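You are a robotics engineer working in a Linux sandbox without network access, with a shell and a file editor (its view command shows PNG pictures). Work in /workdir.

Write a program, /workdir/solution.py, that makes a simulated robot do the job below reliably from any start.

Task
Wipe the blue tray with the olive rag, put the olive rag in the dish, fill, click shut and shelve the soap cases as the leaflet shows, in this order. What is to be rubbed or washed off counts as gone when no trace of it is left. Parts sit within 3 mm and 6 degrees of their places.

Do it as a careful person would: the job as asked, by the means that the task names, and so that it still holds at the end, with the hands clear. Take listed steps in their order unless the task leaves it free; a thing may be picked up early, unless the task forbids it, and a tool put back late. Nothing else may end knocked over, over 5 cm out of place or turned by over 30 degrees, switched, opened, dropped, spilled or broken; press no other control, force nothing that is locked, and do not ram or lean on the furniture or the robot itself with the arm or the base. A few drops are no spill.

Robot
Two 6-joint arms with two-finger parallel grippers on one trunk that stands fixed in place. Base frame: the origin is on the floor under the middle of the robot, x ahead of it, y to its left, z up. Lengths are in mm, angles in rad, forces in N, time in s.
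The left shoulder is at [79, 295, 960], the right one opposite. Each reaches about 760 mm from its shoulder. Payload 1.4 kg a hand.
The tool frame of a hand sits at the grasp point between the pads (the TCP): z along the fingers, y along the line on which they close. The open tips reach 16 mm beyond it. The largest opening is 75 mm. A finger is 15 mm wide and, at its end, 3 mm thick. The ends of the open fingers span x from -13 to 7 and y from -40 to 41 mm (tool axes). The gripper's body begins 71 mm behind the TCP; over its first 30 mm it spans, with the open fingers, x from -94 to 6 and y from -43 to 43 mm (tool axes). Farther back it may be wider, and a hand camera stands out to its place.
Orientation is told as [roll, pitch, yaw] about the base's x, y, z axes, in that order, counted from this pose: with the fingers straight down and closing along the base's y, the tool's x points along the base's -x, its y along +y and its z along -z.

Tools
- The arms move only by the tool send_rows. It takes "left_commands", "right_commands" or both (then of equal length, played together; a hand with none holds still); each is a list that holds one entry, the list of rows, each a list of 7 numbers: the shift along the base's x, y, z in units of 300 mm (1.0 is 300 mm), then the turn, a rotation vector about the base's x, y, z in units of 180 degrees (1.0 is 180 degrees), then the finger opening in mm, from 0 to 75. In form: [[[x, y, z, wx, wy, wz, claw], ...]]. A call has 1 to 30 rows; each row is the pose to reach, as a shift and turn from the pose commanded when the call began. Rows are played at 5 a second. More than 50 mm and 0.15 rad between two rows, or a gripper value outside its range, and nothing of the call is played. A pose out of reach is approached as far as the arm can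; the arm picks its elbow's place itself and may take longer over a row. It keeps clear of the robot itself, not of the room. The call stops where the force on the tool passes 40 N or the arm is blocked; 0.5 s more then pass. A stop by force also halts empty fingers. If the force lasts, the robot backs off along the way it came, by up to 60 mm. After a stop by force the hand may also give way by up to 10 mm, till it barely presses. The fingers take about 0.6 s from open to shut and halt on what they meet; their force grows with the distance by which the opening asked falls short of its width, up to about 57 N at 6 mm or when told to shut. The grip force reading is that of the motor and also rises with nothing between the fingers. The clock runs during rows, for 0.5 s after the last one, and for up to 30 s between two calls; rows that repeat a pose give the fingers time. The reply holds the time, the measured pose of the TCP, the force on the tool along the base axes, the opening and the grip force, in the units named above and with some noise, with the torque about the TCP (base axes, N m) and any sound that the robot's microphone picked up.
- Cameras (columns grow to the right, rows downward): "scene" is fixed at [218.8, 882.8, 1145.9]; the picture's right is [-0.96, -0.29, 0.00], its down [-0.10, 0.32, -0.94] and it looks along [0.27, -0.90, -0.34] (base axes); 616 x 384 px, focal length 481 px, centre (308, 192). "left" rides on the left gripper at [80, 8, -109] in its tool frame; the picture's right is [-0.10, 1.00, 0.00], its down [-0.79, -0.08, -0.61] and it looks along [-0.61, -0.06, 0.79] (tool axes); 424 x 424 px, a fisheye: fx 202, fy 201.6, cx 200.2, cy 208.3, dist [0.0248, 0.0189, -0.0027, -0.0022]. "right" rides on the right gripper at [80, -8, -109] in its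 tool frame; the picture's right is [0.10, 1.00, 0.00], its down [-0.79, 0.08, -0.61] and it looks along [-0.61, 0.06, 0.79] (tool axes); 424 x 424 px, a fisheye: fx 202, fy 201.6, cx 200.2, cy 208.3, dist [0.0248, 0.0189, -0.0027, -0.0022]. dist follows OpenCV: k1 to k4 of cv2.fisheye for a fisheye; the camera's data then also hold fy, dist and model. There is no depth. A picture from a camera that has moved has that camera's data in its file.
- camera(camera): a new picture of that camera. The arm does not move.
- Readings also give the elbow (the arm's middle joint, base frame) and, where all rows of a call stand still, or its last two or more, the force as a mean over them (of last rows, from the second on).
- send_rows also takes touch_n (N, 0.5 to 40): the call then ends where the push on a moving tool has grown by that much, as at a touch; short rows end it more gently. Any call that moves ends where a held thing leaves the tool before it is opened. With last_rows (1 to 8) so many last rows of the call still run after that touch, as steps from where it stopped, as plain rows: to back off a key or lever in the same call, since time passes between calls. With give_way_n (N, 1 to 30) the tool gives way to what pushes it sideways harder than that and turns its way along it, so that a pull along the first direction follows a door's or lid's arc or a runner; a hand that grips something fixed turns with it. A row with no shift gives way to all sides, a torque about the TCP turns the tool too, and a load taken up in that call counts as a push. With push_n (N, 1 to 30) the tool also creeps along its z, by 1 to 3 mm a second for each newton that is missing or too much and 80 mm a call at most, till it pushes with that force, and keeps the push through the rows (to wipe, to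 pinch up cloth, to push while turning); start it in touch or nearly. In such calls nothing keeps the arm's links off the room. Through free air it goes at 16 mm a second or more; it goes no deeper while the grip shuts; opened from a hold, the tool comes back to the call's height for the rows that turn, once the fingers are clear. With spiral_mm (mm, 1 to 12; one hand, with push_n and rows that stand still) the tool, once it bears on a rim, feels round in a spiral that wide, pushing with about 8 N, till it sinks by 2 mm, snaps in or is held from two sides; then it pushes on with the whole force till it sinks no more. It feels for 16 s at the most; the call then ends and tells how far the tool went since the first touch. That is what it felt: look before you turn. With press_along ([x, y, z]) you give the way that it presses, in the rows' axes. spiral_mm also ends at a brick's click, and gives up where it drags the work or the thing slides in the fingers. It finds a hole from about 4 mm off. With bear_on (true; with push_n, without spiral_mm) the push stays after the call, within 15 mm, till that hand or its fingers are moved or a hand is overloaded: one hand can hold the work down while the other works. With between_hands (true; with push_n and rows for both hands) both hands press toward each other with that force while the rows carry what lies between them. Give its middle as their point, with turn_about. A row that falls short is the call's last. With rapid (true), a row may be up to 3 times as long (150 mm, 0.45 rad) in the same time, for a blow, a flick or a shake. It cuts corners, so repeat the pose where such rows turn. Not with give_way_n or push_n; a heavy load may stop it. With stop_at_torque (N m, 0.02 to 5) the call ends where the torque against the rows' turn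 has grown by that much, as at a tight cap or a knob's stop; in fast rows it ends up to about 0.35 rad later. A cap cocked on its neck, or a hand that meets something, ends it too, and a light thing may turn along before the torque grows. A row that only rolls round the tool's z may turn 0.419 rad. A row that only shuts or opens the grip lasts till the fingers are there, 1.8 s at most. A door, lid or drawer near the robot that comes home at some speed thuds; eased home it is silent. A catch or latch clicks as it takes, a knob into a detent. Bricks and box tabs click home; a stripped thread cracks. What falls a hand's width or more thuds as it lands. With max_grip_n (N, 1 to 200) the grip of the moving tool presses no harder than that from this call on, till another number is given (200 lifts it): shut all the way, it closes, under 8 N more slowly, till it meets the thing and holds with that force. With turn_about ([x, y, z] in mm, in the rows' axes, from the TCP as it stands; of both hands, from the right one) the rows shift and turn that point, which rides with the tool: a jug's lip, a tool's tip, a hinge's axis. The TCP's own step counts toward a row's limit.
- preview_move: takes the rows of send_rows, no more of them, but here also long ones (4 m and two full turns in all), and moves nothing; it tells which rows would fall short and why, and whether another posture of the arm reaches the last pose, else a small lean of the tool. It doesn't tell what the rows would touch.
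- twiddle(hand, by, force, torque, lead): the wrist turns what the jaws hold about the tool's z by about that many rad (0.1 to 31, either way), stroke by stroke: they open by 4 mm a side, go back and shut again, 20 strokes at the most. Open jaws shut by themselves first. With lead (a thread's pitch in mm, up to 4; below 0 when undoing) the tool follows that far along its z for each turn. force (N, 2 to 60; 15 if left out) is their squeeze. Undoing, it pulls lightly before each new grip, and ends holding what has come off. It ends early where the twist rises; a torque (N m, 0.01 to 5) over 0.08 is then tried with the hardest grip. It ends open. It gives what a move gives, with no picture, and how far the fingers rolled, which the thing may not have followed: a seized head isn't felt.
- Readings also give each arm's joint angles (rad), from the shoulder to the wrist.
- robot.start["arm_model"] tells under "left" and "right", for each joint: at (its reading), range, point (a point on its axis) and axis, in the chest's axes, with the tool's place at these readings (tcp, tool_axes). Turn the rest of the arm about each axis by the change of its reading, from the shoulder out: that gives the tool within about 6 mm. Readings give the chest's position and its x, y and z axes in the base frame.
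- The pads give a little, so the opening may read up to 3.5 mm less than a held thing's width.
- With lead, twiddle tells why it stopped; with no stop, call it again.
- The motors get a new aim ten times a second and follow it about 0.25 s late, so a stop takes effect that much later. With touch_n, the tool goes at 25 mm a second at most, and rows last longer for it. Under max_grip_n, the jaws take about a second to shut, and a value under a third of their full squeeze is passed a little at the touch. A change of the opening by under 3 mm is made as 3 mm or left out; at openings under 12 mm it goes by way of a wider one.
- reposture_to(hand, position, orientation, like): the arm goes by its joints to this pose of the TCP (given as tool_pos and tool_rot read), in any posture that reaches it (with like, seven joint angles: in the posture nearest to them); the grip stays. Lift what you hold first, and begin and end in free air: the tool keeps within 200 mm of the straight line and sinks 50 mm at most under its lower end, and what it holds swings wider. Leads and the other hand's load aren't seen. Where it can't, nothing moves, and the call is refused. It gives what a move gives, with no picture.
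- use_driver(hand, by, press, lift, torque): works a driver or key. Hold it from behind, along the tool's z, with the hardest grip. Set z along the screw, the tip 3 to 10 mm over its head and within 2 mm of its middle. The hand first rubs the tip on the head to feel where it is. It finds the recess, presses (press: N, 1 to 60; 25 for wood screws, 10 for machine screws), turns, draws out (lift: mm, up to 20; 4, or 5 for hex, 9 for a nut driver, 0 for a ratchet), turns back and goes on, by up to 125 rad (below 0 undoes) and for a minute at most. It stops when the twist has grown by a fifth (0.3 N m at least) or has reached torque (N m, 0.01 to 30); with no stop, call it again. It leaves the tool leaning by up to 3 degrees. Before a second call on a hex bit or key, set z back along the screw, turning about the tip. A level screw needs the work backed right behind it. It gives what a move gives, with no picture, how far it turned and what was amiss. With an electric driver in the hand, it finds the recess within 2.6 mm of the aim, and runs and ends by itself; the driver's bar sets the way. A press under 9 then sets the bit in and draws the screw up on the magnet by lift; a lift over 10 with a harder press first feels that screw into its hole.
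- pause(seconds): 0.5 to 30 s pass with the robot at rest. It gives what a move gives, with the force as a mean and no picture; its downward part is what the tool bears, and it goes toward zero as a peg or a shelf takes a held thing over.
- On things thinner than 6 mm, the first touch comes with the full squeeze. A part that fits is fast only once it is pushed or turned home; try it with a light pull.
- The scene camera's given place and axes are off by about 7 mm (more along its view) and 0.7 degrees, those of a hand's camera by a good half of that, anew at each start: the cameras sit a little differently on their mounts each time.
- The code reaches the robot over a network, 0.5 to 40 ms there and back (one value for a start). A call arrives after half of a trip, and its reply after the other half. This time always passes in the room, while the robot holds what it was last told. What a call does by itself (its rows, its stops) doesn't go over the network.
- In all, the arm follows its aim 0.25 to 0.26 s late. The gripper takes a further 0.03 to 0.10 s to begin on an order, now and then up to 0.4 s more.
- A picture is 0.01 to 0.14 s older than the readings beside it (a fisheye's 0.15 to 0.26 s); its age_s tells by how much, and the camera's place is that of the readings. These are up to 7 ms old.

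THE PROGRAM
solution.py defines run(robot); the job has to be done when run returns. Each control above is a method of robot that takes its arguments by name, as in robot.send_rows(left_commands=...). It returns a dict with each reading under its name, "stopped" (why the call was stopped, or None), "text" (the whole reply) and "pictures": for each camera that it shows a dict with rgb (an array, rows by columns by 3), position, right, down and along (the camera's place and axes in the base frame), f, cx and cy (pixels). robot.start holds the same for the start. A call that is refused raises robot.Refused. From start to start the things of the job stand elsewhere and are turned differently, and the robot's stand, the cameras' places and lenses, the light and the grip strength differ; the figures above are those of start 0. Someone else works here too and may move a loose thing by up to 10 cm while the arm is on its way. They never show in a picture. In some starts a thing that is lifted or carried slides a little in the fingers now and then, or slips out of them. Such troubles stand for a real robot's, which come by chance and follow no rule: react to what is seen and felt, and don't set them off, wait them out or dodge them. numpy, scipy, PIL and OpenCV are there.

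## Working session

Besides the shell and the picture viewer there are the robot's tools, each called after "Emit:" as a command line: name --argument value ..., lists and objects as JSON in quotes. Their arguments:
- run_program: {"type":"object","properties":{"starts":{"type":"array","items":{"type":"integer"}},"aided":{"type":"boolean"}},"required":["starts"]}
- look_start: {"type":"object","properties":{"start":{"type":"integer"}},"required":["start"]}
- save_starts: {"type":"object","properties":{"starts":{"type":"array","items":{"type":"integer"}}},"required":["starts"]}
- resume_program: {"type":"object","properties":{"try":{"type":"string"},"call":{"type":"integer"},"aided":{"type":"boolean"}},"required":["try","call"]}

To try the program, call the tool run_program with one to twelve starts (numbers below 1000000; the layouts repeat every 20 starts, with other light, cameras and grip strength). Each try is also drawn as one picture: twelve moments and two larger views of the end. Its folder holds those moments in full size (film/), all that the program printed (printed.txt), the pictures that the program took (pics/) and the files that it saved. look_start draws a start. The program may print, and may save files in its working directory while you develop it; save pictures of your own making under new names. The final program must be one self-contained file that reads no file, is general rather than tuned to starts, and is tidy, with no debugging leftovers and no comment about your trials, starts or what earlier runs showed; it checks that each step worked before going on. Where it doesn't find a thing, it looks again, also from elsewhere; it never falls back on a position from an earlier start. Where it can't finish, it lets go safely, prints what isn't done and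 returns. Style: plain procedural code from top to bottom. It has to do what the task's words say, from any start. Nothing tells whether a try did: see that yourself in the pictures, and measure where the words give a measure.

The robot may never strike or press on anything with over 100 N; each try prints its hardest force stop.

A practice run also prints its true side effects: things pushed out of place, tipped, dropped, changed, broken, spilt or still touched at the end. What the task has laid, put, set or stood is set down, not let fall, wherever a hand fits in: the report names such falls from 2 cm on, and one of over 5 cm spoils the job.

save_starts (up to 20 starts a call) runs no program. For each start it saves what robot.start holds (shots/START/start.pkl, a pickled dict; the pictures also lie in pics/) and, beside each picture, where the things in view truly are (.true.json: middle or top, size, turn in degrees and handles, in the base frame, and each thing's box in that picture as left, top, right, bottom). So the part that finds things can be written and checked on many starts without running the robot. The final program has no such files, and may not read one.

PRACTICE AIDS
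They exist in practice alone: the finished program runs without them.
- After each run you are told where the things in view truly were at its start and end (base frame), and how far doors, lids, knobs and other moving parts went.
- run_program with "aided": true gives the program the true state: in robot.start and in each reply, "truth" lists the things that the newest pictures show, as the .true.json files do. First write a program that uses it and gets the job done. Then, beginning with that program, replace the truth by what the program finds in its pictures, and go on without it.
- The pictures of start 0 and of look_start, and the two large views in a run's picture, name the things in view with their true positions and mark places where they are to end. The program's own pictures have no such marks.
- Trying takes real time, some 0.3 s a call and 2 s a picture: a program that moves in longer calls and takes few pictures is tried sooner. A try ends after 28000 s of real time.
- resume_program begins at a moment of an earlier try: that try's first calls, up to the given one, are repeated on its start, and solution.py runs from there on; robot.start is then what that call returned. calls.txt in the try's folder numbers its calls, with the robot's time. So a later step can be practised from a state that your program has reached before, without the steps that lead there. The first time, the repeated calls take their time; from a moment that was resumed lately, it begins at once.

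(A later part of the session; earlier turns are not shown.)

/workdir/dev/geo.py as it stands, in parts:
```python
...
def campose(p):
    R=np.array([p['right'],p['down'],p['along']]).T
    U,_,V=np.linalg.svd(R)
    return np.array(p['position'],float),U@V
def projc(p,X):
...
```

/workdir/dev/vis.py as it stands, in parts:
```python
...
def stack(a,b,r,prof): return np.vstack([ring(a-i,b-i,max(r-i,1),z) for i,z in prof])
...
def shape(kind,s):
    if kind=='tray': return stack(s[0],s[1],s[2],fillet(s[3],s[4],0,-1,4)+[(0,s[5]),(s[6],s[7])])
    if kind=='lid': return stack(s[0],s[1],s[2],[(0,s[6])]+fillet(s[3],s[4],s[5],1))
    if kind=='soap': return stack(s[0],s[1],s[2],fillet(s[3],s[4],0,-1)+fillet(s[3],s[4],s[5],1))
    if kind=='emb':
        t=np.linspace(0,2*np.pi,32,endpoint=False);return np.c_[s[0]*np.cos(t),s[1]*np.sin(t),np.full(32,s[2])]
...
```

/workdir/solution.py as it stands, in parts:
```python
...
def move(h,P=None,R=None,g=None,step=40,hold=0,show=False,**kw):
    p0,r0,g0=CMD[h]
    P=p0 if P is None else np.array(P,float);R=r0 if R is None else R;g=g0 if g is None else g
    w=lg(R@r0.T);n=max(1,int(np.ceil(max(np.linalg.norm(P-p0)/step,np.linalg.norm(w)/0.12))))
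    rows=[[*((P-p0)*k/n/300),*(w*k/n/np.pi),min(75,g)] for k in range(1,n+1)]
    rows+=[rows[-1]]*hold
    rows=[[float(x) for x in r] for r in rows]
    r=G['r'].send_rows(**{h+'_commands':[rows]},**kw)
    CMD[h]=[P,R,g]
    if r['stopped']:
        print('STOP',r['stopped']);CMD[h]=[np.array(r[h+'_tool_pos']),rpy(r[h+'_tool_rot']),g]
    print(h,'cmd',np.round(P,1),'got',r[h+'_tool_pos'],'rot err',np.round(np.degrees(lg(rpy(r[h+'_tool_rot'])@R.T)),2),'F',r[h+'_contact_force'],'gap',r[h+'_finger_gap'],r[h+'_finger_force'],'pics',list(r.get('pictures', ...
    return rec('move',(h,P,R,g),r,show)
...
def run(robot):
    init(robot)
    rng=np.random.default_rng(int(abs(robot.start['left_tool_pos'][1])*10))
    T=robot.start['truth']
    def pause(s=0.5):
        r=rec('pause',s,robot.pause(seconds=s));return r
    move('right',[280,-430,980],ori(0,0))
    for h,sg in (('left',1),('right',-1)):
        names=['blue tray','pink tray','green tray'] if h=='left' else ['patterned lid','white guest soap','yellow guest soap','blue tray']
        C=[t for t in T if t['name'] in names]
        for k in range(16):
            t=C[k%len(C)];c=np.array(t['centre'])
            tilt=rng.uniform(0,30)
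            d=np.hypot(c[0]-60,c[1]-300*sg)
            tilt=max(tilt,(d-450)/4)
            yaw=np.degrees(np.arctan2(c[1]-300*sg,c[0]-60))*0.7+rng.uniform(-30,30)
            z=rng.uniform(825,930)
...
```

```bash
mkdir -p /workdir/src; cd /workdir/src; cat > a_base.py <<'E'
"""Wipe the blue tray, put the rag in the dish, then fill, click shut and shelve the soap cases.

Poses are 4 x 4 matrices (mm, base frame). A thing's frame lies in the middle of its
underside, with x along its length. One Kalman filter, fed with the outlines that the hand
cameras see, keeps the poses of all things and the errors of both arms' readings.
"""
from types import SimpleNamespace

import cv2
import numpy as np
from scipy.spatial.transform import Rotation

TABLE = 740.0
SIDE = {"left": 1, "right": -1}
DEG = np.pi / 180

job = SimpleNamespace(robot=None, arms={}, things={}, cov=None)


class Trouble(Exception):
    """A step that could not be done."""


# ---------------------------------------------------------------- geometry

def pose(shift=(0, 0, 0), turn=(0, 0, 0)):
    matrix = np.eye(4)
    matrix[:3, :3] = cv2.Rodrigues(np.array(turn, float))[0]
    matrix[:3, 3] = shift
    return matrix


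def from_twist(twist):
    return pose(twist[:3], twist[3:])


def inverse(matrix):
    return np.linalg.inv(matrix)


def difference(goal, start):
    """Shift and turn from start to goal, along the base axes."""
    turn = Rotation.from_matrix(goal[:3, :3] @ start[:3, :3].T).as_rotvec()
    return np.r_[goal[:3, 3] - start[:3, 3], turn]


def displaced(start, change):
    """The pose that differs from start by this shift and turn along the base axes."""
    result = pose(turn=change[3:]) @ start
    result[:3, 3] = start[:3, 3] + change[:3]
    return result


def adjoint(matrix):
    result = np.kron(np.eye(2), matrix[:3, :3])
    result[:3, 3:] = np.cross(matrix[:3, 3], matrix[:3, :3], axis=0)
    return result


def carry(matrix, points):
    return np.asarray(points, float) @ matrix[:3, :3].T + matrix[:3, 3]


def raised(matrix, height):
    return pose((0, 0, height)) @ matrix


def flat(x, y, yaw, z=TABLE):
    return pose((x, y, z), (0, 0, yaw))


def yaw_of(matrix):
    return np.arctan2(matrix[1, 0], matrix[0, 0])


def tilt_of(matrix):
    return np.arccos(np.clip(matrix[2, 2], -1, 1))


def half_turn(angle):
    """The angle, modulo half a turn, that is nearest to zero."""
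    return (angle + np.pi / 2) % np.pi - np.pi / 2


def tool_pose(position, yaw, tilt=0.0, roll=0.0):
    """Fingers down, then tilted so that they point forward along the heading yaw."""
    return (pose(position, (0, 0, yaw)) @ pose(turn=(roll, 0, 0))
            @ pose(turn=(0, np.pi - tilt, 0)))


E
cat > b_arm.py <<'E'
# ---------------------------------------------------------------- arms

JOINTS = [0, 1, 3, 4, 5, 6]
MID_ANGLES = np.array([0.3, 0.8, 1.2, 0.8, 1.57, 0.0])
# Errors of an arm's readings: joint zeros, joint scales, its seat, and a local remainder.
LOCAL_SPREAD = np.array([1.0, 1.0, 1.0, 0.004, 0.004, 0.004])
ARM_SPREAD = np.r_[np.array([0.9, 1.5, 1.8, 2.5, 1.3, 1.9]) * DEG, [0.015] * 6,
                   [3.0] * 3, [0.012] * 3, LOCAL_SPREAD]
JOINT_DRAG = np.array([0.0035, 0.010, 0.008, 0.006, 0.0065, 0.005])
TURN_ARM = np.array([1, 1, 1, 200, 200, 200])


def chain(arm, angles):
    """Tool pose at these joint angles, and each joint's twist about the base origin."""
    link, twists = arm.chest, []
    for point, axis, angle in zip(arm.points, arm.axes, angles - arm.rest):
        direction = link[:3, :3] @ axis
        twists.append(np.r_[np.cross(carry(link, point), direction), direction])
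        step = pose(turn=axis * angle)
        step[:3, 3] = point - step[:3, :3] @ point
        link = link @ step
    return link @ arm.tool, np.array(twists).T


def jacobian(arm, angles):
    tool, twists = chain(arm, angles)
    return tool, adjoint(pose(-tool[:3, 3])) @ twists


def solve_angles(arm, goal, angles=None):
    """Joint angles for a tool pose, and by how much they miss it."""
    angles = MID_ANGLES if angles is None else angles
    for _ in range(30):
        tool, slopes = jacobian(arm, angles)
        miss = difference(goal, tool) * TURN_ARM
        if np.linalg.norm(miss) < 0.02:
            break
        slopes = slopes * TURN_ARM[:, None]
        step = np.linalg.solve(slopes.T @ slopes + 60 * np.eye(6), slopes.T @ miss)
        angles = np.clip(angles + step * min(1, 0.4 / (np.abs(step).max() + 1e-9)), *arm.limits)
    return angles, np.linalg.norm(miss)


def correction(arm, angles):
    """What takes a read tool pose to the true one, and the twists that its errors cause."""
    error, offset = arm.error, angles - MID_ANGLES
    bent, twists = chain(arm, angles + error[:6] + error[6:12] * offset)
    seat = arm.shoulder @ from_twist(error[12:18]) @ inverse(arm.shoulder)
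    fix = seat @ bent @ from_twist(error[18:]) @ inverse(chain(arm, angles)[0])
    return fix, np.hstack([twists, twists * offset, adjoint(arm.shoulder), adjoint(bent)])


def tool_now(hand):
    arm = job.arms[hand]
    return correction(arm, arm.angles)[0] @ arm.read


def as_read(arm, goal):
    """The reading, and the joint angles, at which the tool truly is at the goal."""
    read, angles = goal, arm.angles
    for _ in range(3):
        angles = solve_angles(arm, read, angles)[0]
        read = inverse(correction(arm, angles)[0]) @ goal
    return read, angles


def in_reach(hand, goal):
    """Whether the arm gets to this pose with its elbow bent and no joint at its end."""
    arm = job.arms[hand]
    angles, miss = solve_angles(arm, goal)
    margin = np.minimum(angles - arm.limits[0], arm.limits[1] - angles).min()
    return miss < 1 and margin > 0.1 and angles[2] > 0.6


def take_readings(reply):
    for hand, arm in job.arms.items():
        read = pose(reply[hand + "_tool_pos"]) @ pose(turn=(0, np.pi, 0))
        read[:3, :3] = Rotation.from_euler("xyz", reply[hand + "_tool_rot"]).as_matrix() @ read[:3, :3]
        if arm.read is not None:
            fade_local_error(arm, np.linalg.norm(difference(read, arm.read) * TURN_ARM))
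        arm.read = read
        arm.angles = np.array(reply[hand + "_joint angles"])[JOINTS]
        arm.gap = reply[hand + "_finger_gap"]
        arm.force = np.array(reply[hand + "_contact_force"])
    return reply


def fade_local_error(arm, travel):
    """The local remainder of an arm's error is forgotten as the arm moves on."""
    keep, rows = np.exp(-travel / 300), arm.rows[18:]
    arm.error[18:] *= keep
    job.cov[rows] *= keep
    job.cov[:, rows] *= keep
    job.cov[rows, rows] += (1 - keep ** 2) * LOCAL_SPREAD ** 2


def set_up_arms(start):
    chest = pose(start["chest position"])
    chest[:3, :3] = np.array(start["chest axes"]).T
    for number, hand in enumerate(SIDE):
        model = start["arm_model"][hand]
        tool = pose(model["tcp"])
        tool[:3, :3] = Rotation.from_matrix(np.array(model["tool_axes"]).T).as_matrix()
        axes, points = np.array(model["axis"])[JOINTS], np.array(model["point"])[JOINTS]
        job.arms[hand] = SimpleNamespace(
            chest=chest, tool=tool, points=points, axes=axes / np.linalg.norm(axes, axis=1)[:, None],
            rest=np.array(model["at"])[JOINTS], limits=np.array(model["range"])[JOINTS].T,
            shoulder=pose(carry(chest, points[0])), error=np.zeros(24), rows=24 * number + np.arange(24),
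            read=None, mount=np.eye(4), gain=None)
    take_readings(start)
    for arm in job.arms.values():
        arm.command, arm.opening = arm.read, min(arm.gap, 75.0)
        at_work = correction(arm, MID_ANGLES)[1]
        tip = (adjoint(pose(-chain(arm, MID_ANGLES)[0][:3, 3])) @ at_work)[:3]
        information = np.diag(ARM_SPREAD ** -2.0) + tip.T @ tip / 6 ** 2
        job.cov[np.ix_(arm.rows, arm.rows)] = np.linalg.inv(information)


def play(hand, commands, opening=None, **options):
    """Send commanded poses as rows, in as many calls as it takes; gives the last reply."""
    arm = job.arms[hand]
    if opening is not None:
        arm.opening = float(np.clip(opening, 0, 75))
    poses, last = [], arm.command
    for command in commands:
        change = difference(command, last)
        count = int(max(np.linalg.norm(change[:3]) / 48, np.linalg.norm(change[3:]) / 0.14)) + 1
        poses += [displaced(last, change * (step + 1) / count) for step in range(count)]
        last = command
    for first in range(0, len(poses), 30):
        batch = poses[first:first + 30]
        rows = [[*(difference(command, arm.command) / ([300] * 3 + [np.pi] * 3)).tolist(), arm.opening]
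                for command in batch]
        reply = take_readings(job.robot.send_rows(**{hand + "_commands": [rows]}, **options))
        arm.command = arm.read if reply["stopped"] else batch[-1]
        if reply["stopped"]:
            break
    return reply


def move(hand, goal, opening=None, step=35.0, **options):
    """Go straight to a true tool pose, leading each joint by the drag of its friction."""
    arm = job.arms[hand]
    change = difference(as_read(arm, goal)[0], arm.read)
    length = max(np.linalg.norm(change[:3]), 300 * np.linalg.norm(change[3:]))
    count = int(length / step) + 2
    commands, angles = [], solve_angles(arm, arm.read, arm.angles)[0]
    for share in np.sin(np.linspace(0, np.pi / 2, count + 1)[1:]) ** 1.5:
        read = displaced(arm.read, change * share)
        before, angles = angles, solve_angles(arm, read, angles)[0]
        lead = JOINT_DRAG * np.tanh((angles - before) * count / 0.006)
        commands.append(displaced(read, jacobian(arm, angles)[1] @ lead))
    return play(hand, commands + commands[-1:], opening, **options)


def settle(hand, goal, tolerance=0.8, upright=1.5, tries=8):
    """Work the joints through their friction till the tool is at a true pose."""
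    arm = job.arms[hand]
    read = as_read(arm, goal)[0]
    weights = np.array([1, 1, tolerance / upright, 45, 45, 45]) / tolerance
    boost = np.zeros(6)
    for _ in range(tries):
        miss = difference(read, arm.read) * weights
        if np.linalg.norm(miss) < 1.3:
            return True
        slopes = jacobian(arm, arm.angles)[1]
        wanted = fewest_joints(slopes * weights[:, None], miss)
        boost = np.where(boost * wanted > 0, boost, 0)
        before = arm.read
        command = displaced(before, slopes @ (wanted + JOINT_DRAG * np.sign(wanted) + boost))
        play(hand, [command] * 2)
        moved = np.linalg.lstsq(slopes * TURN_ARM[:, None], difference(arm.read, before) * TURN_ARM)[0]
        boost += np.sign(wanted) * 0.3 * JOINT_DRAG * (moved * np.sign(wanted) < 0.4 * np.abs(wanted))
    return np.linalg.norm(difference(read, arm.read) * weights) < 1.3


def fewest_joints(slopes, miss):
    """Joint steps that make up for a miss; joints whose slip would do more harm stay put."""
    slip = (np.linalg.norm(slopes, axis=0) * 0.2 * JOINT_DRAG) ** 2
    best = (np.inf, None)
    for pattern in range(1, 64):
        used = (pattern >> np.arange(6)) & 1 > 0
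        steps = np.zeros(6)
        steps[used] = np.linalg.lstsq(slopes[:, used], miss)[0]
        cost = np.sum((slopes @ steps - miss) ** 2) + slip[used].sum() + np.sum((steps / 0.04) ** 2)
        if cost < best[0]:
            best = (cost, steps)
    return best[1]


def set_fingers(hand, opening, **options):
    arm = job.arms[hand]
    play(hand, [arm.command] * 3, opening, **options)
    return arm.gap


E
cat > c_see.py <<'E'
# ---------------------------------------------------------------- shapes

def ring(half_length, half_width, radius, z):
    arc = np.linspace(0, np.pi / 2, 7)
    corner = np.c_[half_length - radius * (1 - np.cos(arc)), half_width - radius * (1 - np.sin(arc)),
                   np.full(7, z)]
    return np.vstack([corner, corner[::-1] * [-1, 1, 1], corner * [-1, -1, 1], corner[::-1] * [1, -1, 1]])


def solid(half_length, half_width, radius, profile):
    """Corners of a rounded box; its profile lists (inset, height)."""
    return np.vstack([ring(half_length - inset, half_width - inset, max(radius - inset, 1), z)
                      for inset, z in profile])


def fillet(width, height, z):
    return [(width * (1 - np.cos(a)), z - height * (1 - np.sin(a))) for a in np.linspace(0, np.pi / 2, 5)]


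def part(points, colour, lowest=-1.0, noise=0.3, line=False):
    return SimpleNamespace(points=points, colour=colour, lowest=lowest, noise=noise, line=line)


SOAP_FOR = {"blue": "white", "pink": "yellow", "green": "purple"}
SHELF_TOP = 35.3
SHELF_PLACE = {"blue": 105.2, "pink": 0.0, "green": -105.2}
LID_SEAT = 9.0
TRAY = solid(44.1, 28.1, 17.2, fillet(6, -6, 0) + [(0, 8.4), (2.75, 14.5)])
SOAP = solid(32.1, 19.2, 13.6, fillet(4.1, -6.3, 0) + fillet(4.1, 6.3, 20.4))
LID = solid(44.0, 28.1, 17.2, [(0, 0)] + fillet(5.9, 6.7, 23.6))
EMBLEM = np.array([(18.1 * np.cos(a), 11.9 * np.sin(a), 23.4) for a in np.arange(32) * np.pi / 16])
DISH = solid(100, 85, 30, [(4, 0), (0, 28)])
SHELF_PLATE = solid(60, 170, 2, [(0, SHELF_TOP - 6), (0, SHELF_TOP)])
# Edges of the two open fingers as the left camera sees them (tool frame); the right is their mirror.
FINGERS = (np.array([[9.9, -59.8, -64.8], [10.8, -59.1, -56.3], [9.3, -43.5, -14.3], [8.2, -39.4, 13.5],
                     [6.4, -37.7, 15.9], [-3.9, -37.5, 15.3], [-18.6, -37.4, -2.2], [-43.5, -37.5, -39.4]]),
           np.array([[-37.8, 37.6, -34.2], [-16.7, 37.5, 0.4], [-3.6, 37.4, 15.1], [6.4, 37.7, 15.9],
                     [9.1, 39.2, 12.0], [9.6, 43.6, -15.0], [10.2, 52.8, -38.5], [10.9, 57.8, -52.7],
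                     [9.5, 59.0, -66.3]]))
CONTRAST = {"blue": (-1, 0, 1), "pink": (1, -1, 0), "green": (-1, 1, 0),
            "yellow": (0.5, 0.5, -1), "purple": (0.3, -1, 0.7)}
# Ranges of hue (degrees), saturation and value, where the table's grey has the value 100.
COLOURS = {"blue": (200, 240, 0.3, 1, 50, 400), "pink": (318, 358, 0.3, 1, 60, 400),
           "green": (120, 165, 0.36, 1, 40, 400), "yellow": (32, 58, 0.4, 1, 112, 400),
           "purple": (255, 300, 0.17, 1, 70, 400), "white": (0, 360, 0, 0.22, 148, 400),
           "olive": (35, 80, 0.24, 1, 25, 112)}
RESTING = np.array([0.25, 0.25, 0.01, 0.0002, 0.0002, 0.002])
NUDGED = np.array([4, 4, 0.01, 0.0002, 0.0002, 0.08])


def set_up_things():
    shapes = {"shelf": ("shelf", None, SHELF_PLATE, [
        part(ring(46.9, 32.5, 10.8, SHELF_TOP) + [0, y, 0], colour, line=True)
        for colour, y in SHELF_PLACE.items()]),
        "dish": ("dish", "white", DISH, [part(DISH, "white", lowest=20, noise=1.5)])}
    for number, (colour, soap) in enumerate(SOAP_FOR.items()):
        shapes[colour + " tray"] = ("tray", colour, TRAY, [part(TRAY, colour)])
        shapes[soap + " soap"] = ("soap", soap, SOAP, [part(SOAP, soap, lowest=9 if soap == "white" else -1)])
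        shapes[f"lid {number + 1}"] = ("lid", "yellow", LID, [part(LID, "white", lowest=9),
                                                              part(EMBLEM, "yellow", noise=0.5)])
    for number, (name, (kind, colour, hull, parts)) in enumerate(shapes.items()):
        job.things[name] = SimpleNamespace(name=name, kind=kind, colour=colour, hull=hull, parts=parts,
                                           pose=None, hand=None, rows=48 + 6 * number + np.arange(6))
    job.cov = np.eye(48 + 6 * len(shapes))


def where(thing):
    return tool_now(thing.hand) @ thing.pose if thing.hand else thing.pose


def assume(thing, place, spread, hand=None):
    """Start a thing's estimate afresh, on the table or (with hand) in that tool's frame."""
    thing.pose, thing.hand = place, hand
    job.cov[thing.rows] = job.cov[:, thing.rows] = 0
    loosen(thing, spread)


def loosen(thing, spread):
    job.cov[thing.rows, thing.rows] += np.square(spread)


def known_things():
    return [thing for thing in job.things.values() if thing.pose is not None]


# ---------------------------------------------------------------- pictures

def project(view, points):
    """Pixels of points given in the frame of a fisheye camera."""
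    radius = np.hypot(points[..., 0], points[..., 1]) + 1e-9
    angle = np.arctan2(radius, points[..., 2])
    scale = angle * np.polyval([*view.lens["dist"][::-1], 1], angle ** 2) / radius
    return (points[..., :2] * scale[..., None] * [view.lens["f"], view.lens["fy"]]
            + [view.lens["cx"], view.lens["cy"]])


def camera_now(view):
    arm = job.arms[view.hand]
    return correction(arm, view.angles)[0] @ view.read @ arm.mount


def take_view(hand, picture=None):
    """A picture in colours relative to the table's, with what the gripper leaves free of it."""
    arm = job.arms[hand]
    if picture is None:
        picture = job.robot.camera(camera=hand)["pictures"][hand]
    read = pose(picture["position"])
    read[:3, :3] = Rotation.from_matrix(np.c_[picture["right"], picture["down"], picture["along"]]).as_matrix()
    view = SimpleNamespace(hand=hand, lens=picture, read=read, angles=arm.angles, gap=arm.gap,
                           in_tool=inverse(arm.read) @ read, rgb=np.float32(picture["rgb"]))
    rows, columns = np.indices(view.rgb.shape[:2])
    view.free = np.uint8((np.hypot(columns - picture["cx"], rows - picture["cy"]) < 218)
                         & ((rows < 275) | (np.abs(columns - picture["cx"]) > 140)))
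    view.free[[0, -1]] = view.free[:, [0, -1]] = 0
    for finger in finger_edges(view):
        pixels = project(view, carry(inverse(view.in_tool @ arm.mount), finger))
        pixels = np.vstack([pixels, pixels[[-1, 0]] * [1, 0] + [0, 300]])
        cv2.fillPoly(view.free, [np.int32(np.round(pixels))], 0)
    if arm.gain is None:
        top, valid = from_above(view, TABLE, (360, 700, -500, 500), 8)
        arm.gain = np.float32(100 / np.median(top[valid], axis=0))
    view.rgb *= arm.gain
    view.contrast = {colour: view.rgb @ np.float32(weights) for colour, weights in CONTRAST.items()}
    view.contrast["white"] = view.rgb.min(axis=2)
    return view


def finger_edges(view):
    closed = (75 - view.gap) / 2
    return [(finger + [0, way * closed, 0]) * [1, SIDE[view.hand], 1] for finger, way in zip(FINGERS, (1, -1))]


def sample(image, pixels, method=cv2.INTER_LINEAR):
    pixels = np.float32(pixels)
    return cv2.remap(image, pixels[..., 0], pixels[..., 1], method, borderMode=cv2.BORDER_REPLICATE)


def from_above(view, z, box, size):
    """The picture laid on a level plane: rows run along x, columns along y, size mm each."""
    x, y = np.mgrid[box[0]:box[1]:size, box[2]:box[3]:size]
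    return laid_on(view, np.stack([x, y, np.full(x.shape, z)], axis=-1))


def laid_on(view, points):
    """Colours at a grid of points, and which of them the camera sees well."""
    camera = camera_now(view)
    pixels = project(view, carry(inverse(camera), points))
    steep = camera[2, 3] - points[..., 2] > 0.3 * np.linalg.norm(points - camera[:3, 3], axis=-1)
    return sample(view.rgb, pixels), (sample(view.free, pixels, cv2.INTER_NEAREST) > 0) & steep


def has_colour(rgb, colour):
    hsv = cv2.cvtColor(np.float32(rgb), cv2.COLOR_RGB2HSV)
    return np.all((hsv >= COLOURS[colour][::2]) & (hsv <= COLOURS[colour][1::2]), axis=-1)


def along_edges(view, starts, ends, spacing=2.5):
    """Evenly spread points on edges in the camera's frame, their pixels and the normals there."""
    lengths = np.linalg.norm(project(view, ends) - project(view, starts), axis=1) + 1e-9
    passed = np.r_[0, np.cumsum(lengths)]
    stops = np.arange(0.5, max(passed[-1] / spacing, 1)) * min(spacing, passed[-1])
    edge = np.searchsorted(passed, stops) - 1
    points = starts[edge] + (ends - starts)[edge] * ((stops - passed[edge]) / lengths[edge])[:, None]
    pixels = project(view, points)
    tangents = project(view, points + 0.01 * (ends - starts)[edge]) - pixels
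    normals = tangents[:, ::-1] * [1, -1] / (np.linalg.norm(tangents, axis=1)[:, None] + 1e-12)
    return points, pixels, normals


def silhouette(view, corners):
    """Outline of a convex body whose corners are given in the camera's frame."""
    middle = corners.mean(axis=0) / np.linalg.norm(corners.mean(axis=0))
    across = np.cross([0, 1, 0.01], middle)
    plane = corners @ np.c_[across, np.cross(middle, across)] / np.maximum(corners @ middle, 1)[:, None]
    hull = cv2.convexHull(np.float32(1000 * plane), returnPoints=False)[:, 0]
    return along_edges(view, corners[hull], corners[np.roll(hull, -1)])


def edge_response(image, pixels, normals, reach, line=False):
    """How strongly the image falls off (or, for a line, peaks) at half-pixel steps along normals."""
    offsets = np.arange(-reach - 3, reach + 3.1, 0.5)
    spots = pixels[:, None] + normals[:, None] * offsets[:, None]
    aside = (normals[:, ::-1] * [1, -1])[:, None]
    values = sum(sample(image, spots + way * aside, cv2.INTER_CUBIC) for way in (-1, 0, 1)) / 3
    values = (values[:, :-2] + values[:, 1:-1] + values[:, 2:]) / 3
    if line:
        return values[:, 5:-5] - (values[:, :-10] + values[:, 10:]) / 2
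    return (values[:, 4:-6] - values[:, 6:-4])


def nearest_edges(response, expected, width):
    """Offsets (pixels) and strengths of the response's peaks near the expected offsets."""
    offsets = (np.arange(response.shape[1]) - response.shape[1] // 2)[1:-1] / 2
    left, middle, right = response[:, :-2], response[:, 1:-1], response[:, 2:]
    nearness = np.exp(-0.5 * ((offsets - np.reshape(expected, (-1, 1))) / width) ** 2)
    peaks = np.where((middle >= left) & (middle >= right), middle, 0)
    best = np.arange(len(response)), np.argmax(peaks * nearness, axis=1)
    bend = np.minimum(left[best] - 2 * middle[best] + right[best], -1e-6)
    return offsets[best[1]] + np.clip(0.25 * (left[best] - right[best]) / bend, -0.3, 0.3), peaks[best]


def best_shift(response, normals, reach):
    """Offsets along the normals for the shift of a whole outline that meets the most edges."""
    shifts = np.mgrid[-reach:reach + 0.1, -reach:reach + 0.1].reshape(2, -1).T
    shifts = shifts[np.linalg.norm(shifts, axis=1) <= reach]
    steps = np.int32(np.round(2 * shifts @ normals.T)) + response.shape[1] // 2
    broad = cv2.dilate(np.float32(np.sqrt(np.clip(response, 0, 40))), np.ones((1, 3)))
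    scores = broad[np.arange(len(normals)), steps].sum(axis=1)
    return normals @ shifts[np.argmax(scores * (1 - 0.15 * np.sum(shifts ** 2, axis=1) / reach ** 2))]


def misfit(view, points, targets, normals):
    """Distances of points (camera frame) from their edges, and how a twist changes them."""
    pixels = project(view, points)
    slopes = np.stack([np.sum((project(view, points + 0.01 * axis) - pixels) * normals, axis=1) / 0.01
                       for axis in np.eye(3)], axis=1)
    return np.sum((pixels - targets) * normals, axis=1), np.hstack([slopes, np.cross(points, slopes)])


def find_mount(views):
    """How a hand camera sits on its mount, from where it sees the fingers."""
    arm, twist = job.arms[views[0].hand], np.zeros(6)
    prior = np.diag(np.array([3.5] * 3 + [0.005] * 3) ** -2.0)
    for reach in (14, 10, 6, 3, 2, 2, 2):
        information, pull = prior.copy(), prior @ twist
        for view in views:
            edges = [carry(inverse(view.in_tool @ from_twist(twist)), finger) for finger in finger_edges(view)]
            points, pixels, normals = along_edges(view, np.vstack([edge[:-1] for edge in edges]),
                                                  np.vstack([edge[1:] for edge in edges]))
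            normals *= SIDE[view.hand]
            darkness = -np.minimum(view.rgb.max(axis=2), 110 if reach > 2 else 255)
            response = edge_response(darkness, pixels, normals, reach + 1)
            expected = best_shift(response, normals, reach) if reach == 14 else 0
            offsets, strengths = nearest_edges(response, expected, max(reach / 3, 1.5))
            slopes = -misfit(view, points, pixels, normals)[1]
            weights = (strengths > 5) / (1 + (offsets / (0.3 * reach)) ** 2) / (0.3 * reach) ** 2
            information += slopes.T @ (slopes * weights[:, None])
            pull -= slopes.T @ (weights * offsets)
        twist -= np.linalg.solve(information, pull)
    arm.mount = from_twist(twist)


# ---------------------------------------------------------------- filter

def relative_motion(view, things):
    """For each thing its pose in the camera's frame, and the twist there per error of the state."""
    to_camera = inverse(camera_now(view))
    tools, slopes = {}, {}
    for hand, arm in job.arms.items():
        fix, twists = correction(arm, arm.angles)
        tools[hand] = fix @ arm.read
        slopes[hand] = np.zeros((6, len(job.cov)))
        slopes[hand][:, arm.rows] = adjoint(to_camera) @ twists
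    result = {}
    for thing in things:
        seen = to_camera @ (tools[thing.hand] @ thing.pose if thing.hand else thing.pose)
        motion = slopes[thing.hand] - slopes[view.hand] if thing.hand else -slopes[view.hand]
        motion[:, thing.rows] = adjoint(seen)
        result[thing.name] = seen, motion
    return result


def measure(view, things, search):
    """Edges near the expected outlines of these things, as far as nearer things leave them free."""
    others = [thing for thing in known_things() if thing.name not in [each.name for each in things]]
    placed = relative_motion(view, things + others)
    middles = {thing.name: carry(placed[thing.name][0], thing.hull.mean(axis=0)) for thing in things + others}
    free, found = view.free & ~has_colour(cv2.blur(view.rgb, (5, 5)), "olive"), []
    level = {thing.name: round((where(thing)[2, 3] - TABLE) / 4) + (thing.kind == "shelf") * 6
             for thing in things + others}
    for thing in sorted(things + others, key=lambda each: (-level[each.name], np.linalg.norm(middles[each.name]))):
        (seen, motion), distance = placed[thing.name], np.linalg.norm(middles[thing.name])
        if middles[thing.name][2] < 0.2 * distance or distance > 520:
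            continue
        clear = cv2.erode(free, np.ones((5, 5)))
        for piece in thing.parts if thing.name in [each.name for each in things] else []:
            points, pixels, normals = silhouette(view, carry(seen, piece.points))
            own = carry(inverse(seen), points)
            usable = (sample(clear, pixels[None], cv2.INTER_NEAREST)[0] > 0) & (own[:, 2] > piece.lowest)
            if usable.sum() < 8:
                continue
            points, pixels, normals, own = points[usable], pixels[usable], normals[usable], own[usable]
            reach, expected = 2, 0
            if search:
                slopes = misfit(view, points, pixels, normals)[1] @ motion
                reach = int(np.clip(3 * np.sqrt(np.sum(slopes @ job.cov * slopes, axis=1).mean()), 4, 18))
            response = edge_response(view.contrast[piece.colour], pixels, normals, reach + 2, piece.line)
            if search:
                expected = best_shift(response, normals, reach)
            offsets, strengths = nearest_edges(response, expected, 2.0 if search else 1.5)
            noise = np.hypot(0.25, piece.noise * view.lens["f"] / distance)
            found.append(SimpleNamespace(thing=thing, own=own, targets=pixels + offsets[:, None] * normals,
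                                         normals=normals, sharp=strengths > 5, noise=noise, piece=piece))
        cv2.fillPoly(free, [np.int32(np.round(silhouette(view, carry(seen, thing.hull))[1]))], 0)
    return found


def snapshot():
    return ({hand: arm.error.copy() for hand, arm in job.arms.items()},
            {thing.name: thing.pose for thing in known_things()}, job.cov.copy())


def restore(saved, change=None):
    """Put the state back to a snapshot, plus a change."""
    change = np.zeros(len(job.cov)) if change is None else change
    for hand, error in saved[0].items():
        job.arms[hand].error = error + change[job.arms[hand].rows]
    for name, place in saved[1].items():
        job.things[name].pose = place @ from_twist(change[job.things[name].rows])
    job.cov = saved[2].copy()


def fit(view, things):
    """Iterated Kalman update; gives for each thing in view the share of its outline that fits."""
    saved, change = snapshot(), np.zeros(len(job.cov))
    prior, shares = np.linalg.inv(job.cov), {}
    for slack in (6, 2, 1, 1):
        edges = measure(view, things, search=slack == 6)
        for _ in range(2):
            placed = relative_motion(view, things)
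            information, pull, shares = prior.copy(), prior @ change, {}
            for edge in edges:
                seen, motion = placed[edge.thing.name]
                errors, slopes = misfit(view, carry(seen, edge.own), edge.targets, edge.normals)
                weights = edge.sharp / (1 + (errors / (1.5 * edge.noise * slack)) ** 2) ** (1 + (slack == 1))
                weights *= min(0.5, 25 / len(errors)) / (edge.noise ** 2 * slack)
                information += motion.T @ (slopes.T @ (slopes * weights[:, None])) @ motion
                pull += motion.T @ (slopes.T @ (weights * errors))
                shares.setdefault(edge.thing.name, []).extend(edge.sharp & (np.abs(errors) < 2.2 * edge.noise))
            change -= np.linalg.solve(information, pull)
            restore(saved, change)
    covariance = np.linalg.inv(information)
    job.cov = (covariance + covariance.T) / 2
    return {name: np.mean(fits) for name, fits in shares.items() if len(fits) >= 16}


def update(view):
    """Feed a picture to the filter. Things that are not where expected are left out."""
    things = known_things()
    for thing in things:
        loosen(thing, RESTING * (0.2 if thing.kind == "shelf" else 1))
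    saved = snapshot()
    view.shares = fit(view, things)
    poor = [name for name, share in view.shares.items() if share < 0.6]
    if poor:
        restore(saved)
        for name in poor:
            loosen(job.things[name], NUDGED)
        view.shares = fit(view, things)
        poor = [name for name, share in view.shares.items() if share < 0.55]
    if poor:
        restore(saved)
        view.shares = {**fit(view, [thing for thing in things if thing.name not in poor]), **dict.fromkeys(poor, 0)}
    return view


def look(hand):
    return update(take_view(hand))


def sees(view, thing):
    return view.shares.get(thing.name, 0) >= 0.55


# ---------------------------------------------------------------- finding things

SEARCH_BOX = (240, 900, -640, 640)
# For each kind: the height at which to seek its colour, and the least and most area (mm2).
BLOB = {"tray": (9, 2800, 8500), "soap": (13, 1500, 4800), "lid": (24, 300, 1150),
        "dish": (16, 14000, 50000), "rag": (5, 2500, 45000)}


def blobs(view, colour, kind):
    """Patches of a colour on the table, as (x, y, yaw of the long side, outline), largest first."""
    height, least, most = BLOB[kind]
    top, valid = from_above(view, TABLE + height, SEARCH_BOX, 2)
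    mask = cv2.morphologyEx(np.uint8(has_colour(top, colour) & valid), cv2.MORPH_CLOSE, np.ones((2, 2)))
    mask = cv2.morphologyEx(mask, cv2.MORPH_OPEN, np.ones((3, 3)))
    result = []
    for contour in sorted(cv2.findContours(mask, cv2.RETR_EXTERNAL, cv2.CHAIN_APPROX_NONE)[0],
                          key=cv2.contourArea, reverse=True):
        outline = np.float32(2 * contour[:, 0, ::-1] + SEARCH_BOX[::2] - 2)
        if least < cv2.contourArea(cv2.convexHull(outline)) < most:
            (x, y), (length, width), angle = cv2.minAreaRect(outline)
            result.append((x, y, half_turn((angle + 90 * (width > length)) * DEG), outline))
    return result


def shelf_guesses(view):
    """The pose at which the shelf's three outlines best match lines of their colours."""
    box = (420, 800, -340, 340)
    top, valid = from_above(view, TABLE + SHELF_TOP, box, 2)
    lines = {}
    for colour in SHELF_PLACE:
        contrast = top @ np.float32(CONTRAST[colour])
        peak = cv2.morphologyEx(cv2.blur(contrast, (2, 2)), cv2.MORPH_TOPHAT, np.ones((7, 7)))
        lines[colour] = cv2.dilate(np.float32(np.clip(peak, 0, 14) * valid), np.ones((2, 2)))
    best = (0, None)
    for yaw in np.arange(-30, 31, 2) * DEG:
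        score = 0
        for piece in job.things["shelf"].parts:
            kernel = np.zeros((121, 161), np.float32)
            outline = carry(flat(0, 0, yaw), piece.points)[:, 1::-1] / 2 + [80, 60]
            cv2.polylines(kernel, [np.int32(np.round(outline))], True, 1)
            score = score + cv2.filter2D(lines[piece.colour], -1, kernel / kernel.sum(),
                                         borderType=cv2.BORDER_CONSTANT)
        row, column = np.unravel_index(np.argmax(score), score.shape)
        if score[row, column] > best[0]:
            best = (score[row, column], (box[0] + 2 * row - 2, box[2] + 2 * column - 2, yaw))
    return [best[1]] if best[0] > 18 else []


def find(view, thing):
    """Seek a thing anywhere on the table in this picture; keeps the old estimate if it fails."""
    guesses = shelf_guesses(view) if thing.kind == "shelf" else blobs(view, thing.colour, thing.kind)
    taken = [where(other)[:2, 3] for other in known_things() if other is not thing and other.kind != "shelf"]
    guesses = [guess for guess in guesses if all(np.linalg.norm(spot - guess[:2]) > 30 for spot in taken)]
    if thing.pose is not None:
        guesses.sort(key=lambda guess: np.linalg.norm(where(thing)[:2, 3] - guess[:2]))
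    saved, hand, was = snapshot(), thing.hand, thing.pose
    for x, y, yaw, *_ in guesses:
        for turn in (0, 20 * DEG, -20 * DEG):
            assume(thing, flat(x, y, yaw + turn), NUDGED * [1.5, 1.5, 1, 1, 1, 2])
            share = fit(view, [thing]).get(thing.name, 0)
            place = thing.pose
            restore(saved)
            thing.pose, thing.hand = was, hand
            if share > 0.7:
                assume(thing, flat(*place[:2, 3], half_turn(yaw_of(place))), NUDGED)
                return True
    return False


def survey_view(hand, wanted):
    """Take a picture and seek in it those of the wanted things that are not where expected."""
    view = look(hand)
    lost = [thing for thing in wanted if thing.pose is None or view.shares.get(thing.name) == 0]
    if [thing for thing in lost if find(view, thing)]:
        update(view)
    return view


E
cat > ../dev/hook.py <<'E'


# ================================================================ dev hook
import pickle as _pk, time as _tm, traceback as _tb
np.set_printoptions(precision=1, suppress=True, linewidth=170)
_LOG = []
_F = []
def say(*a):
    if not _F: _F.append(open("trace.txt", "w"))
    print(len(_LOG) - 1, *a, file=_F[0], flush=True)
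_TRUTH = {}
def _note_truth(r):
    if r.get("truth"): _TRUTH["now"] = r["truth"]
class _Rob:
    def __init__(s, r): s.r = r; s.start = r.start; s.Refused = r.Refused; _LOG.append(("start", None, r.start)); _note_truth(r.start)
    def __getattr__(s, n):
        def f(**k):
            r = getattr(s.r, n)(**k); _LOG.append((n, k, r)); _note_truth(r)
            if n != "camera":
                extra = [l for l in r["text"].split("\n") if not l.startswith(("time_s", "left_", "right_", "chest", "left joints", "right joints"))]
                if r.get("stopped") or extra: say("   REPLY", n, r.get("stopped"), extra)
            return r
        return f
def truth_of(thing):
    n = {"soap": thing.name.replace(" soap", " guest soap"), "lid": "patterned lid", "dish": "enamel dish"}.get(thing.kind, thing.name)
    c = [t for t in _TRUTH.get("now", []) if t["name"] == n and "centre" in t]
    return min(c, key=lambda t: np.linalg.norm(where(thing)[:2, 3] - t["centre"][:2])) if c else None
def show(T): return np.r_[T[:3, 3], np.degrees(Rotation.from_matrix(T[:3, :3]).as_euler("xyz"))]
def overlay(view, tag=""):
    s = 2; im = cv2.resize(view.lens["rgb"][..., ::-1], None, fx=s, fy=s, interpolation=cv2.INTER_CUBIC)
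    ts = known_things(); pl = relative_motion(view, ts)
    for e in measure(view, ts, False):
        u = project(view, carry(pl[e.thing.name][0], e.own))
        for a, b, ok in zip(u, e.targets, e.sharp):
            cv2.circle(im, tuple(np.int32(np.round((a + .5) * s - .5))), 1, (0, 255, 255) if ok and np.linalg.norm(a - b) < 2.2 * e.noise else (0, 0, 255), -1)
    cv2.putText(im, tag, (5, 20), 0, .6, (0, 255, 255), 1, cv2.LINE_AA)
    return im
_STATES = []
_update = update
def update(view):
    _update(view)
    _STATES.append((len(_LOG) - 1, view.hand, camera_now(view), tool_now(view.hand), {t.name: (where(t), t.hand) for t in known_things()}, dict(view.shares), job.arms[view.hand].mount))
    say("look", view.hand, " ".join(f"{n.replace(' ', '')[:6]}:{s:.2f}" for n, s in view.shares.items()))
    cv2.imwrite(f"ov{len(_LOG) - 1:04d}.jpg", overlay(view, f"{len(_LOG) - 1} {view.hand}"))
    return view
def report():
    for t in known_things():
        q = truth_of(t); T = where(t)
        say("   ", t.name, show(T), t.hand or "", ("err", T[:2, 3] - q["centre"][:2], round(np.degrees(half_turn(yaw_of(T) - np.radians(q["yaw"] + 90))), 1)) if q else "")
_run = run
def run(robot):
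    t0 = _tm.process_time()
    try: _run(_Rob(robot))
    except Exception: say(_tb.format_exc()); print(_tb.format_exc()[-600:])
    finally:
        say("cpu", _tm.process_time() - t0)
        _pk.dump(_LOG, open("log.pkl", "wb")); _pk.dump(_STATES, open("states.pkl", "wb"))
E
cat > ../dev/mk.sh <<'E'
#!/bin/bash
cd /workdir/src; cat a_base.py b_arm.py c_see.py "$@" ../dev/hook.py > ../solution.py; python3 -m py_compile ../solution.py
E
chmod +x ../dev/mk.sh
cat > d_start.py <<'E'
# ---------------------------------------------------------------- getting started

def park_pose(hand):
    return tool_pose((300, 380 * SIDE[hand], 950), 0)


def viewpoint(hand, x, y, z, tilt):
    shoulder = job.arms[hand].shoulder
    return tool_pose((x, y, z), 0.6 * np.arctan2(y - shoulder[1, 3], x - shoulder[0, 3]), tilt)


def survey():
    """Look the table over with both hand cameras, which also measures the arms' errors."""
    move("right", park_pose("right"), 75)
    for hand, side in SIDE.items():
        views = [take_view(hand, job.robot.start["pictures"][hand])] if hand == "left" else []
        for y, x, z, tilt in ((290, 500, 950, 20), (130, 500, 930, 25), (60, 440, 870, 15), (300, 400, 900, 5)):
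            move(hand, viewpoint(hand, x, side * y, z, tilt * DEG), 75)
            views.append(take_view(hand))
            find_mount(views[-3:])
            survey_view(hand, job.things.values())
        move(hand, park_pose(hand))


E
cat > ../dev/x1.py <<'E'
def run(robot):
    job.robot = robot
    set_up_things(); set_up_arms(robot.start)
    survey(); report()
    rng = np.random.default_rng(1)
    for k in range(10):
        goal = tool_pose((420 + rng.uniform(-30, 60), -50 + rng.uniform(-50, 50), 830), rng.uniform(0, 0.7), rng.uniform(0.3, .6))
        move("right", raised(goal, 50)); move("right", goal, step=12)
        e0 = difference(goal, tool_now("right")) * [1, 1, 1, 57, 57, 57]; n = len(_LOG)
        ok = settle("right", goal)
        say("servo", e0, ok, len(_LOG) - n, difference(goal, tool_now("right")) * [1, 1, 1, 57, 57, 57])
        a = tool_now("right"); look("right"); say("  jump", difference(tool_now("right"), a) * [1, 1, 1, 57, 57, 57])
    report()
E
../dev/mk.sh d_start.py ../dev/x1.py
```

```text
(no output)
```

Emit:
run_program --starts '[5]' --aided true

```text
start 5: the program ran to its end; ended at 71 s after 60 calls; force stops 0; side effects: none; picture: runs/005_start5/film.png
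truly, at the start (base frame, mm): olive rag middle [471.0, 307.0, 745.0], its own corners [[546.0, 374.0, 742.0], [521.0, 228.0, 745.0], [487.0, 227.0, 741.0], [531.0, 365.0, 756.0]], 54% lying open; blue tray middle [468.0, -78.0, 748.0], turned -127.0 degrees; dish top [689.0, 274.0, 744.0], turned -109.0 degrees; white guest soap middle [509.0, -308.0, 750.0], turned -93.0 degrees; pink tray middle [474.0, 30.0, 748.0], turned -87.0 degrees; yellow guest soap middle [582.0, -417.0, 750.0], turned -119.0 degrees; green tray middle [429.0, 175.0, 748.0], turned -69.0 degrees; purple guest soap middle [677.0, -375.0, 750.0], turned -67.0 degrees; patterned lid middle [394.0, -182.0, 752.0], turned -116.0 degrees; patterned lid middle [483.0, -399.0, 752.0], turned -91.0 degrees; patterned lid middle [474.0, -480.0, 752.0], turned -98.0 degrees
truly, at the end (base frame, mm): olive rag middle [471.0, 307.0, 745.0], its own corners [[546.0, 374.0, 742.0], [521.0, 228.0, 745.0], [487.0, 227.0, 741.0], [531.0, 365.0, 756.0]], 54% lying open; blue tray middle [468.0, -78.0, 748.0], turned -127.0 degrees; dish top [689.0, 274.0, 744.0], turned -109.0 degrees; white guest soap middle [509.0, -308.0, 750.0], turned -93.0 degrees; pink tray middle [474.0, 30.0, 748.0], turned -87.0 degrees; yellow guest soap middle [582.0, -417.0, 750.0], turned -119.0 degrees; green tray middle [429.0, 175.0, 748.0], turned -69.0 degrees; purple guest soap middle [677.0, -375.0, 750.0], turned -67.0 degrees; patterned lid middle [394.0, -182.0, 752.0], turned -116.0 degrees; patterned lid middle [483.0, -399.0, 752.0], turned -91.0 degrees; patterned lid middle [474.0, -480.0, 752.0], turned -98.0 degrees; leaflet middle [827.0, -126.0, 873.0], turned -93.0 degrees; enamel dish middle [689.0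, 274.0, 754.0], turned -109.0 degrees
```

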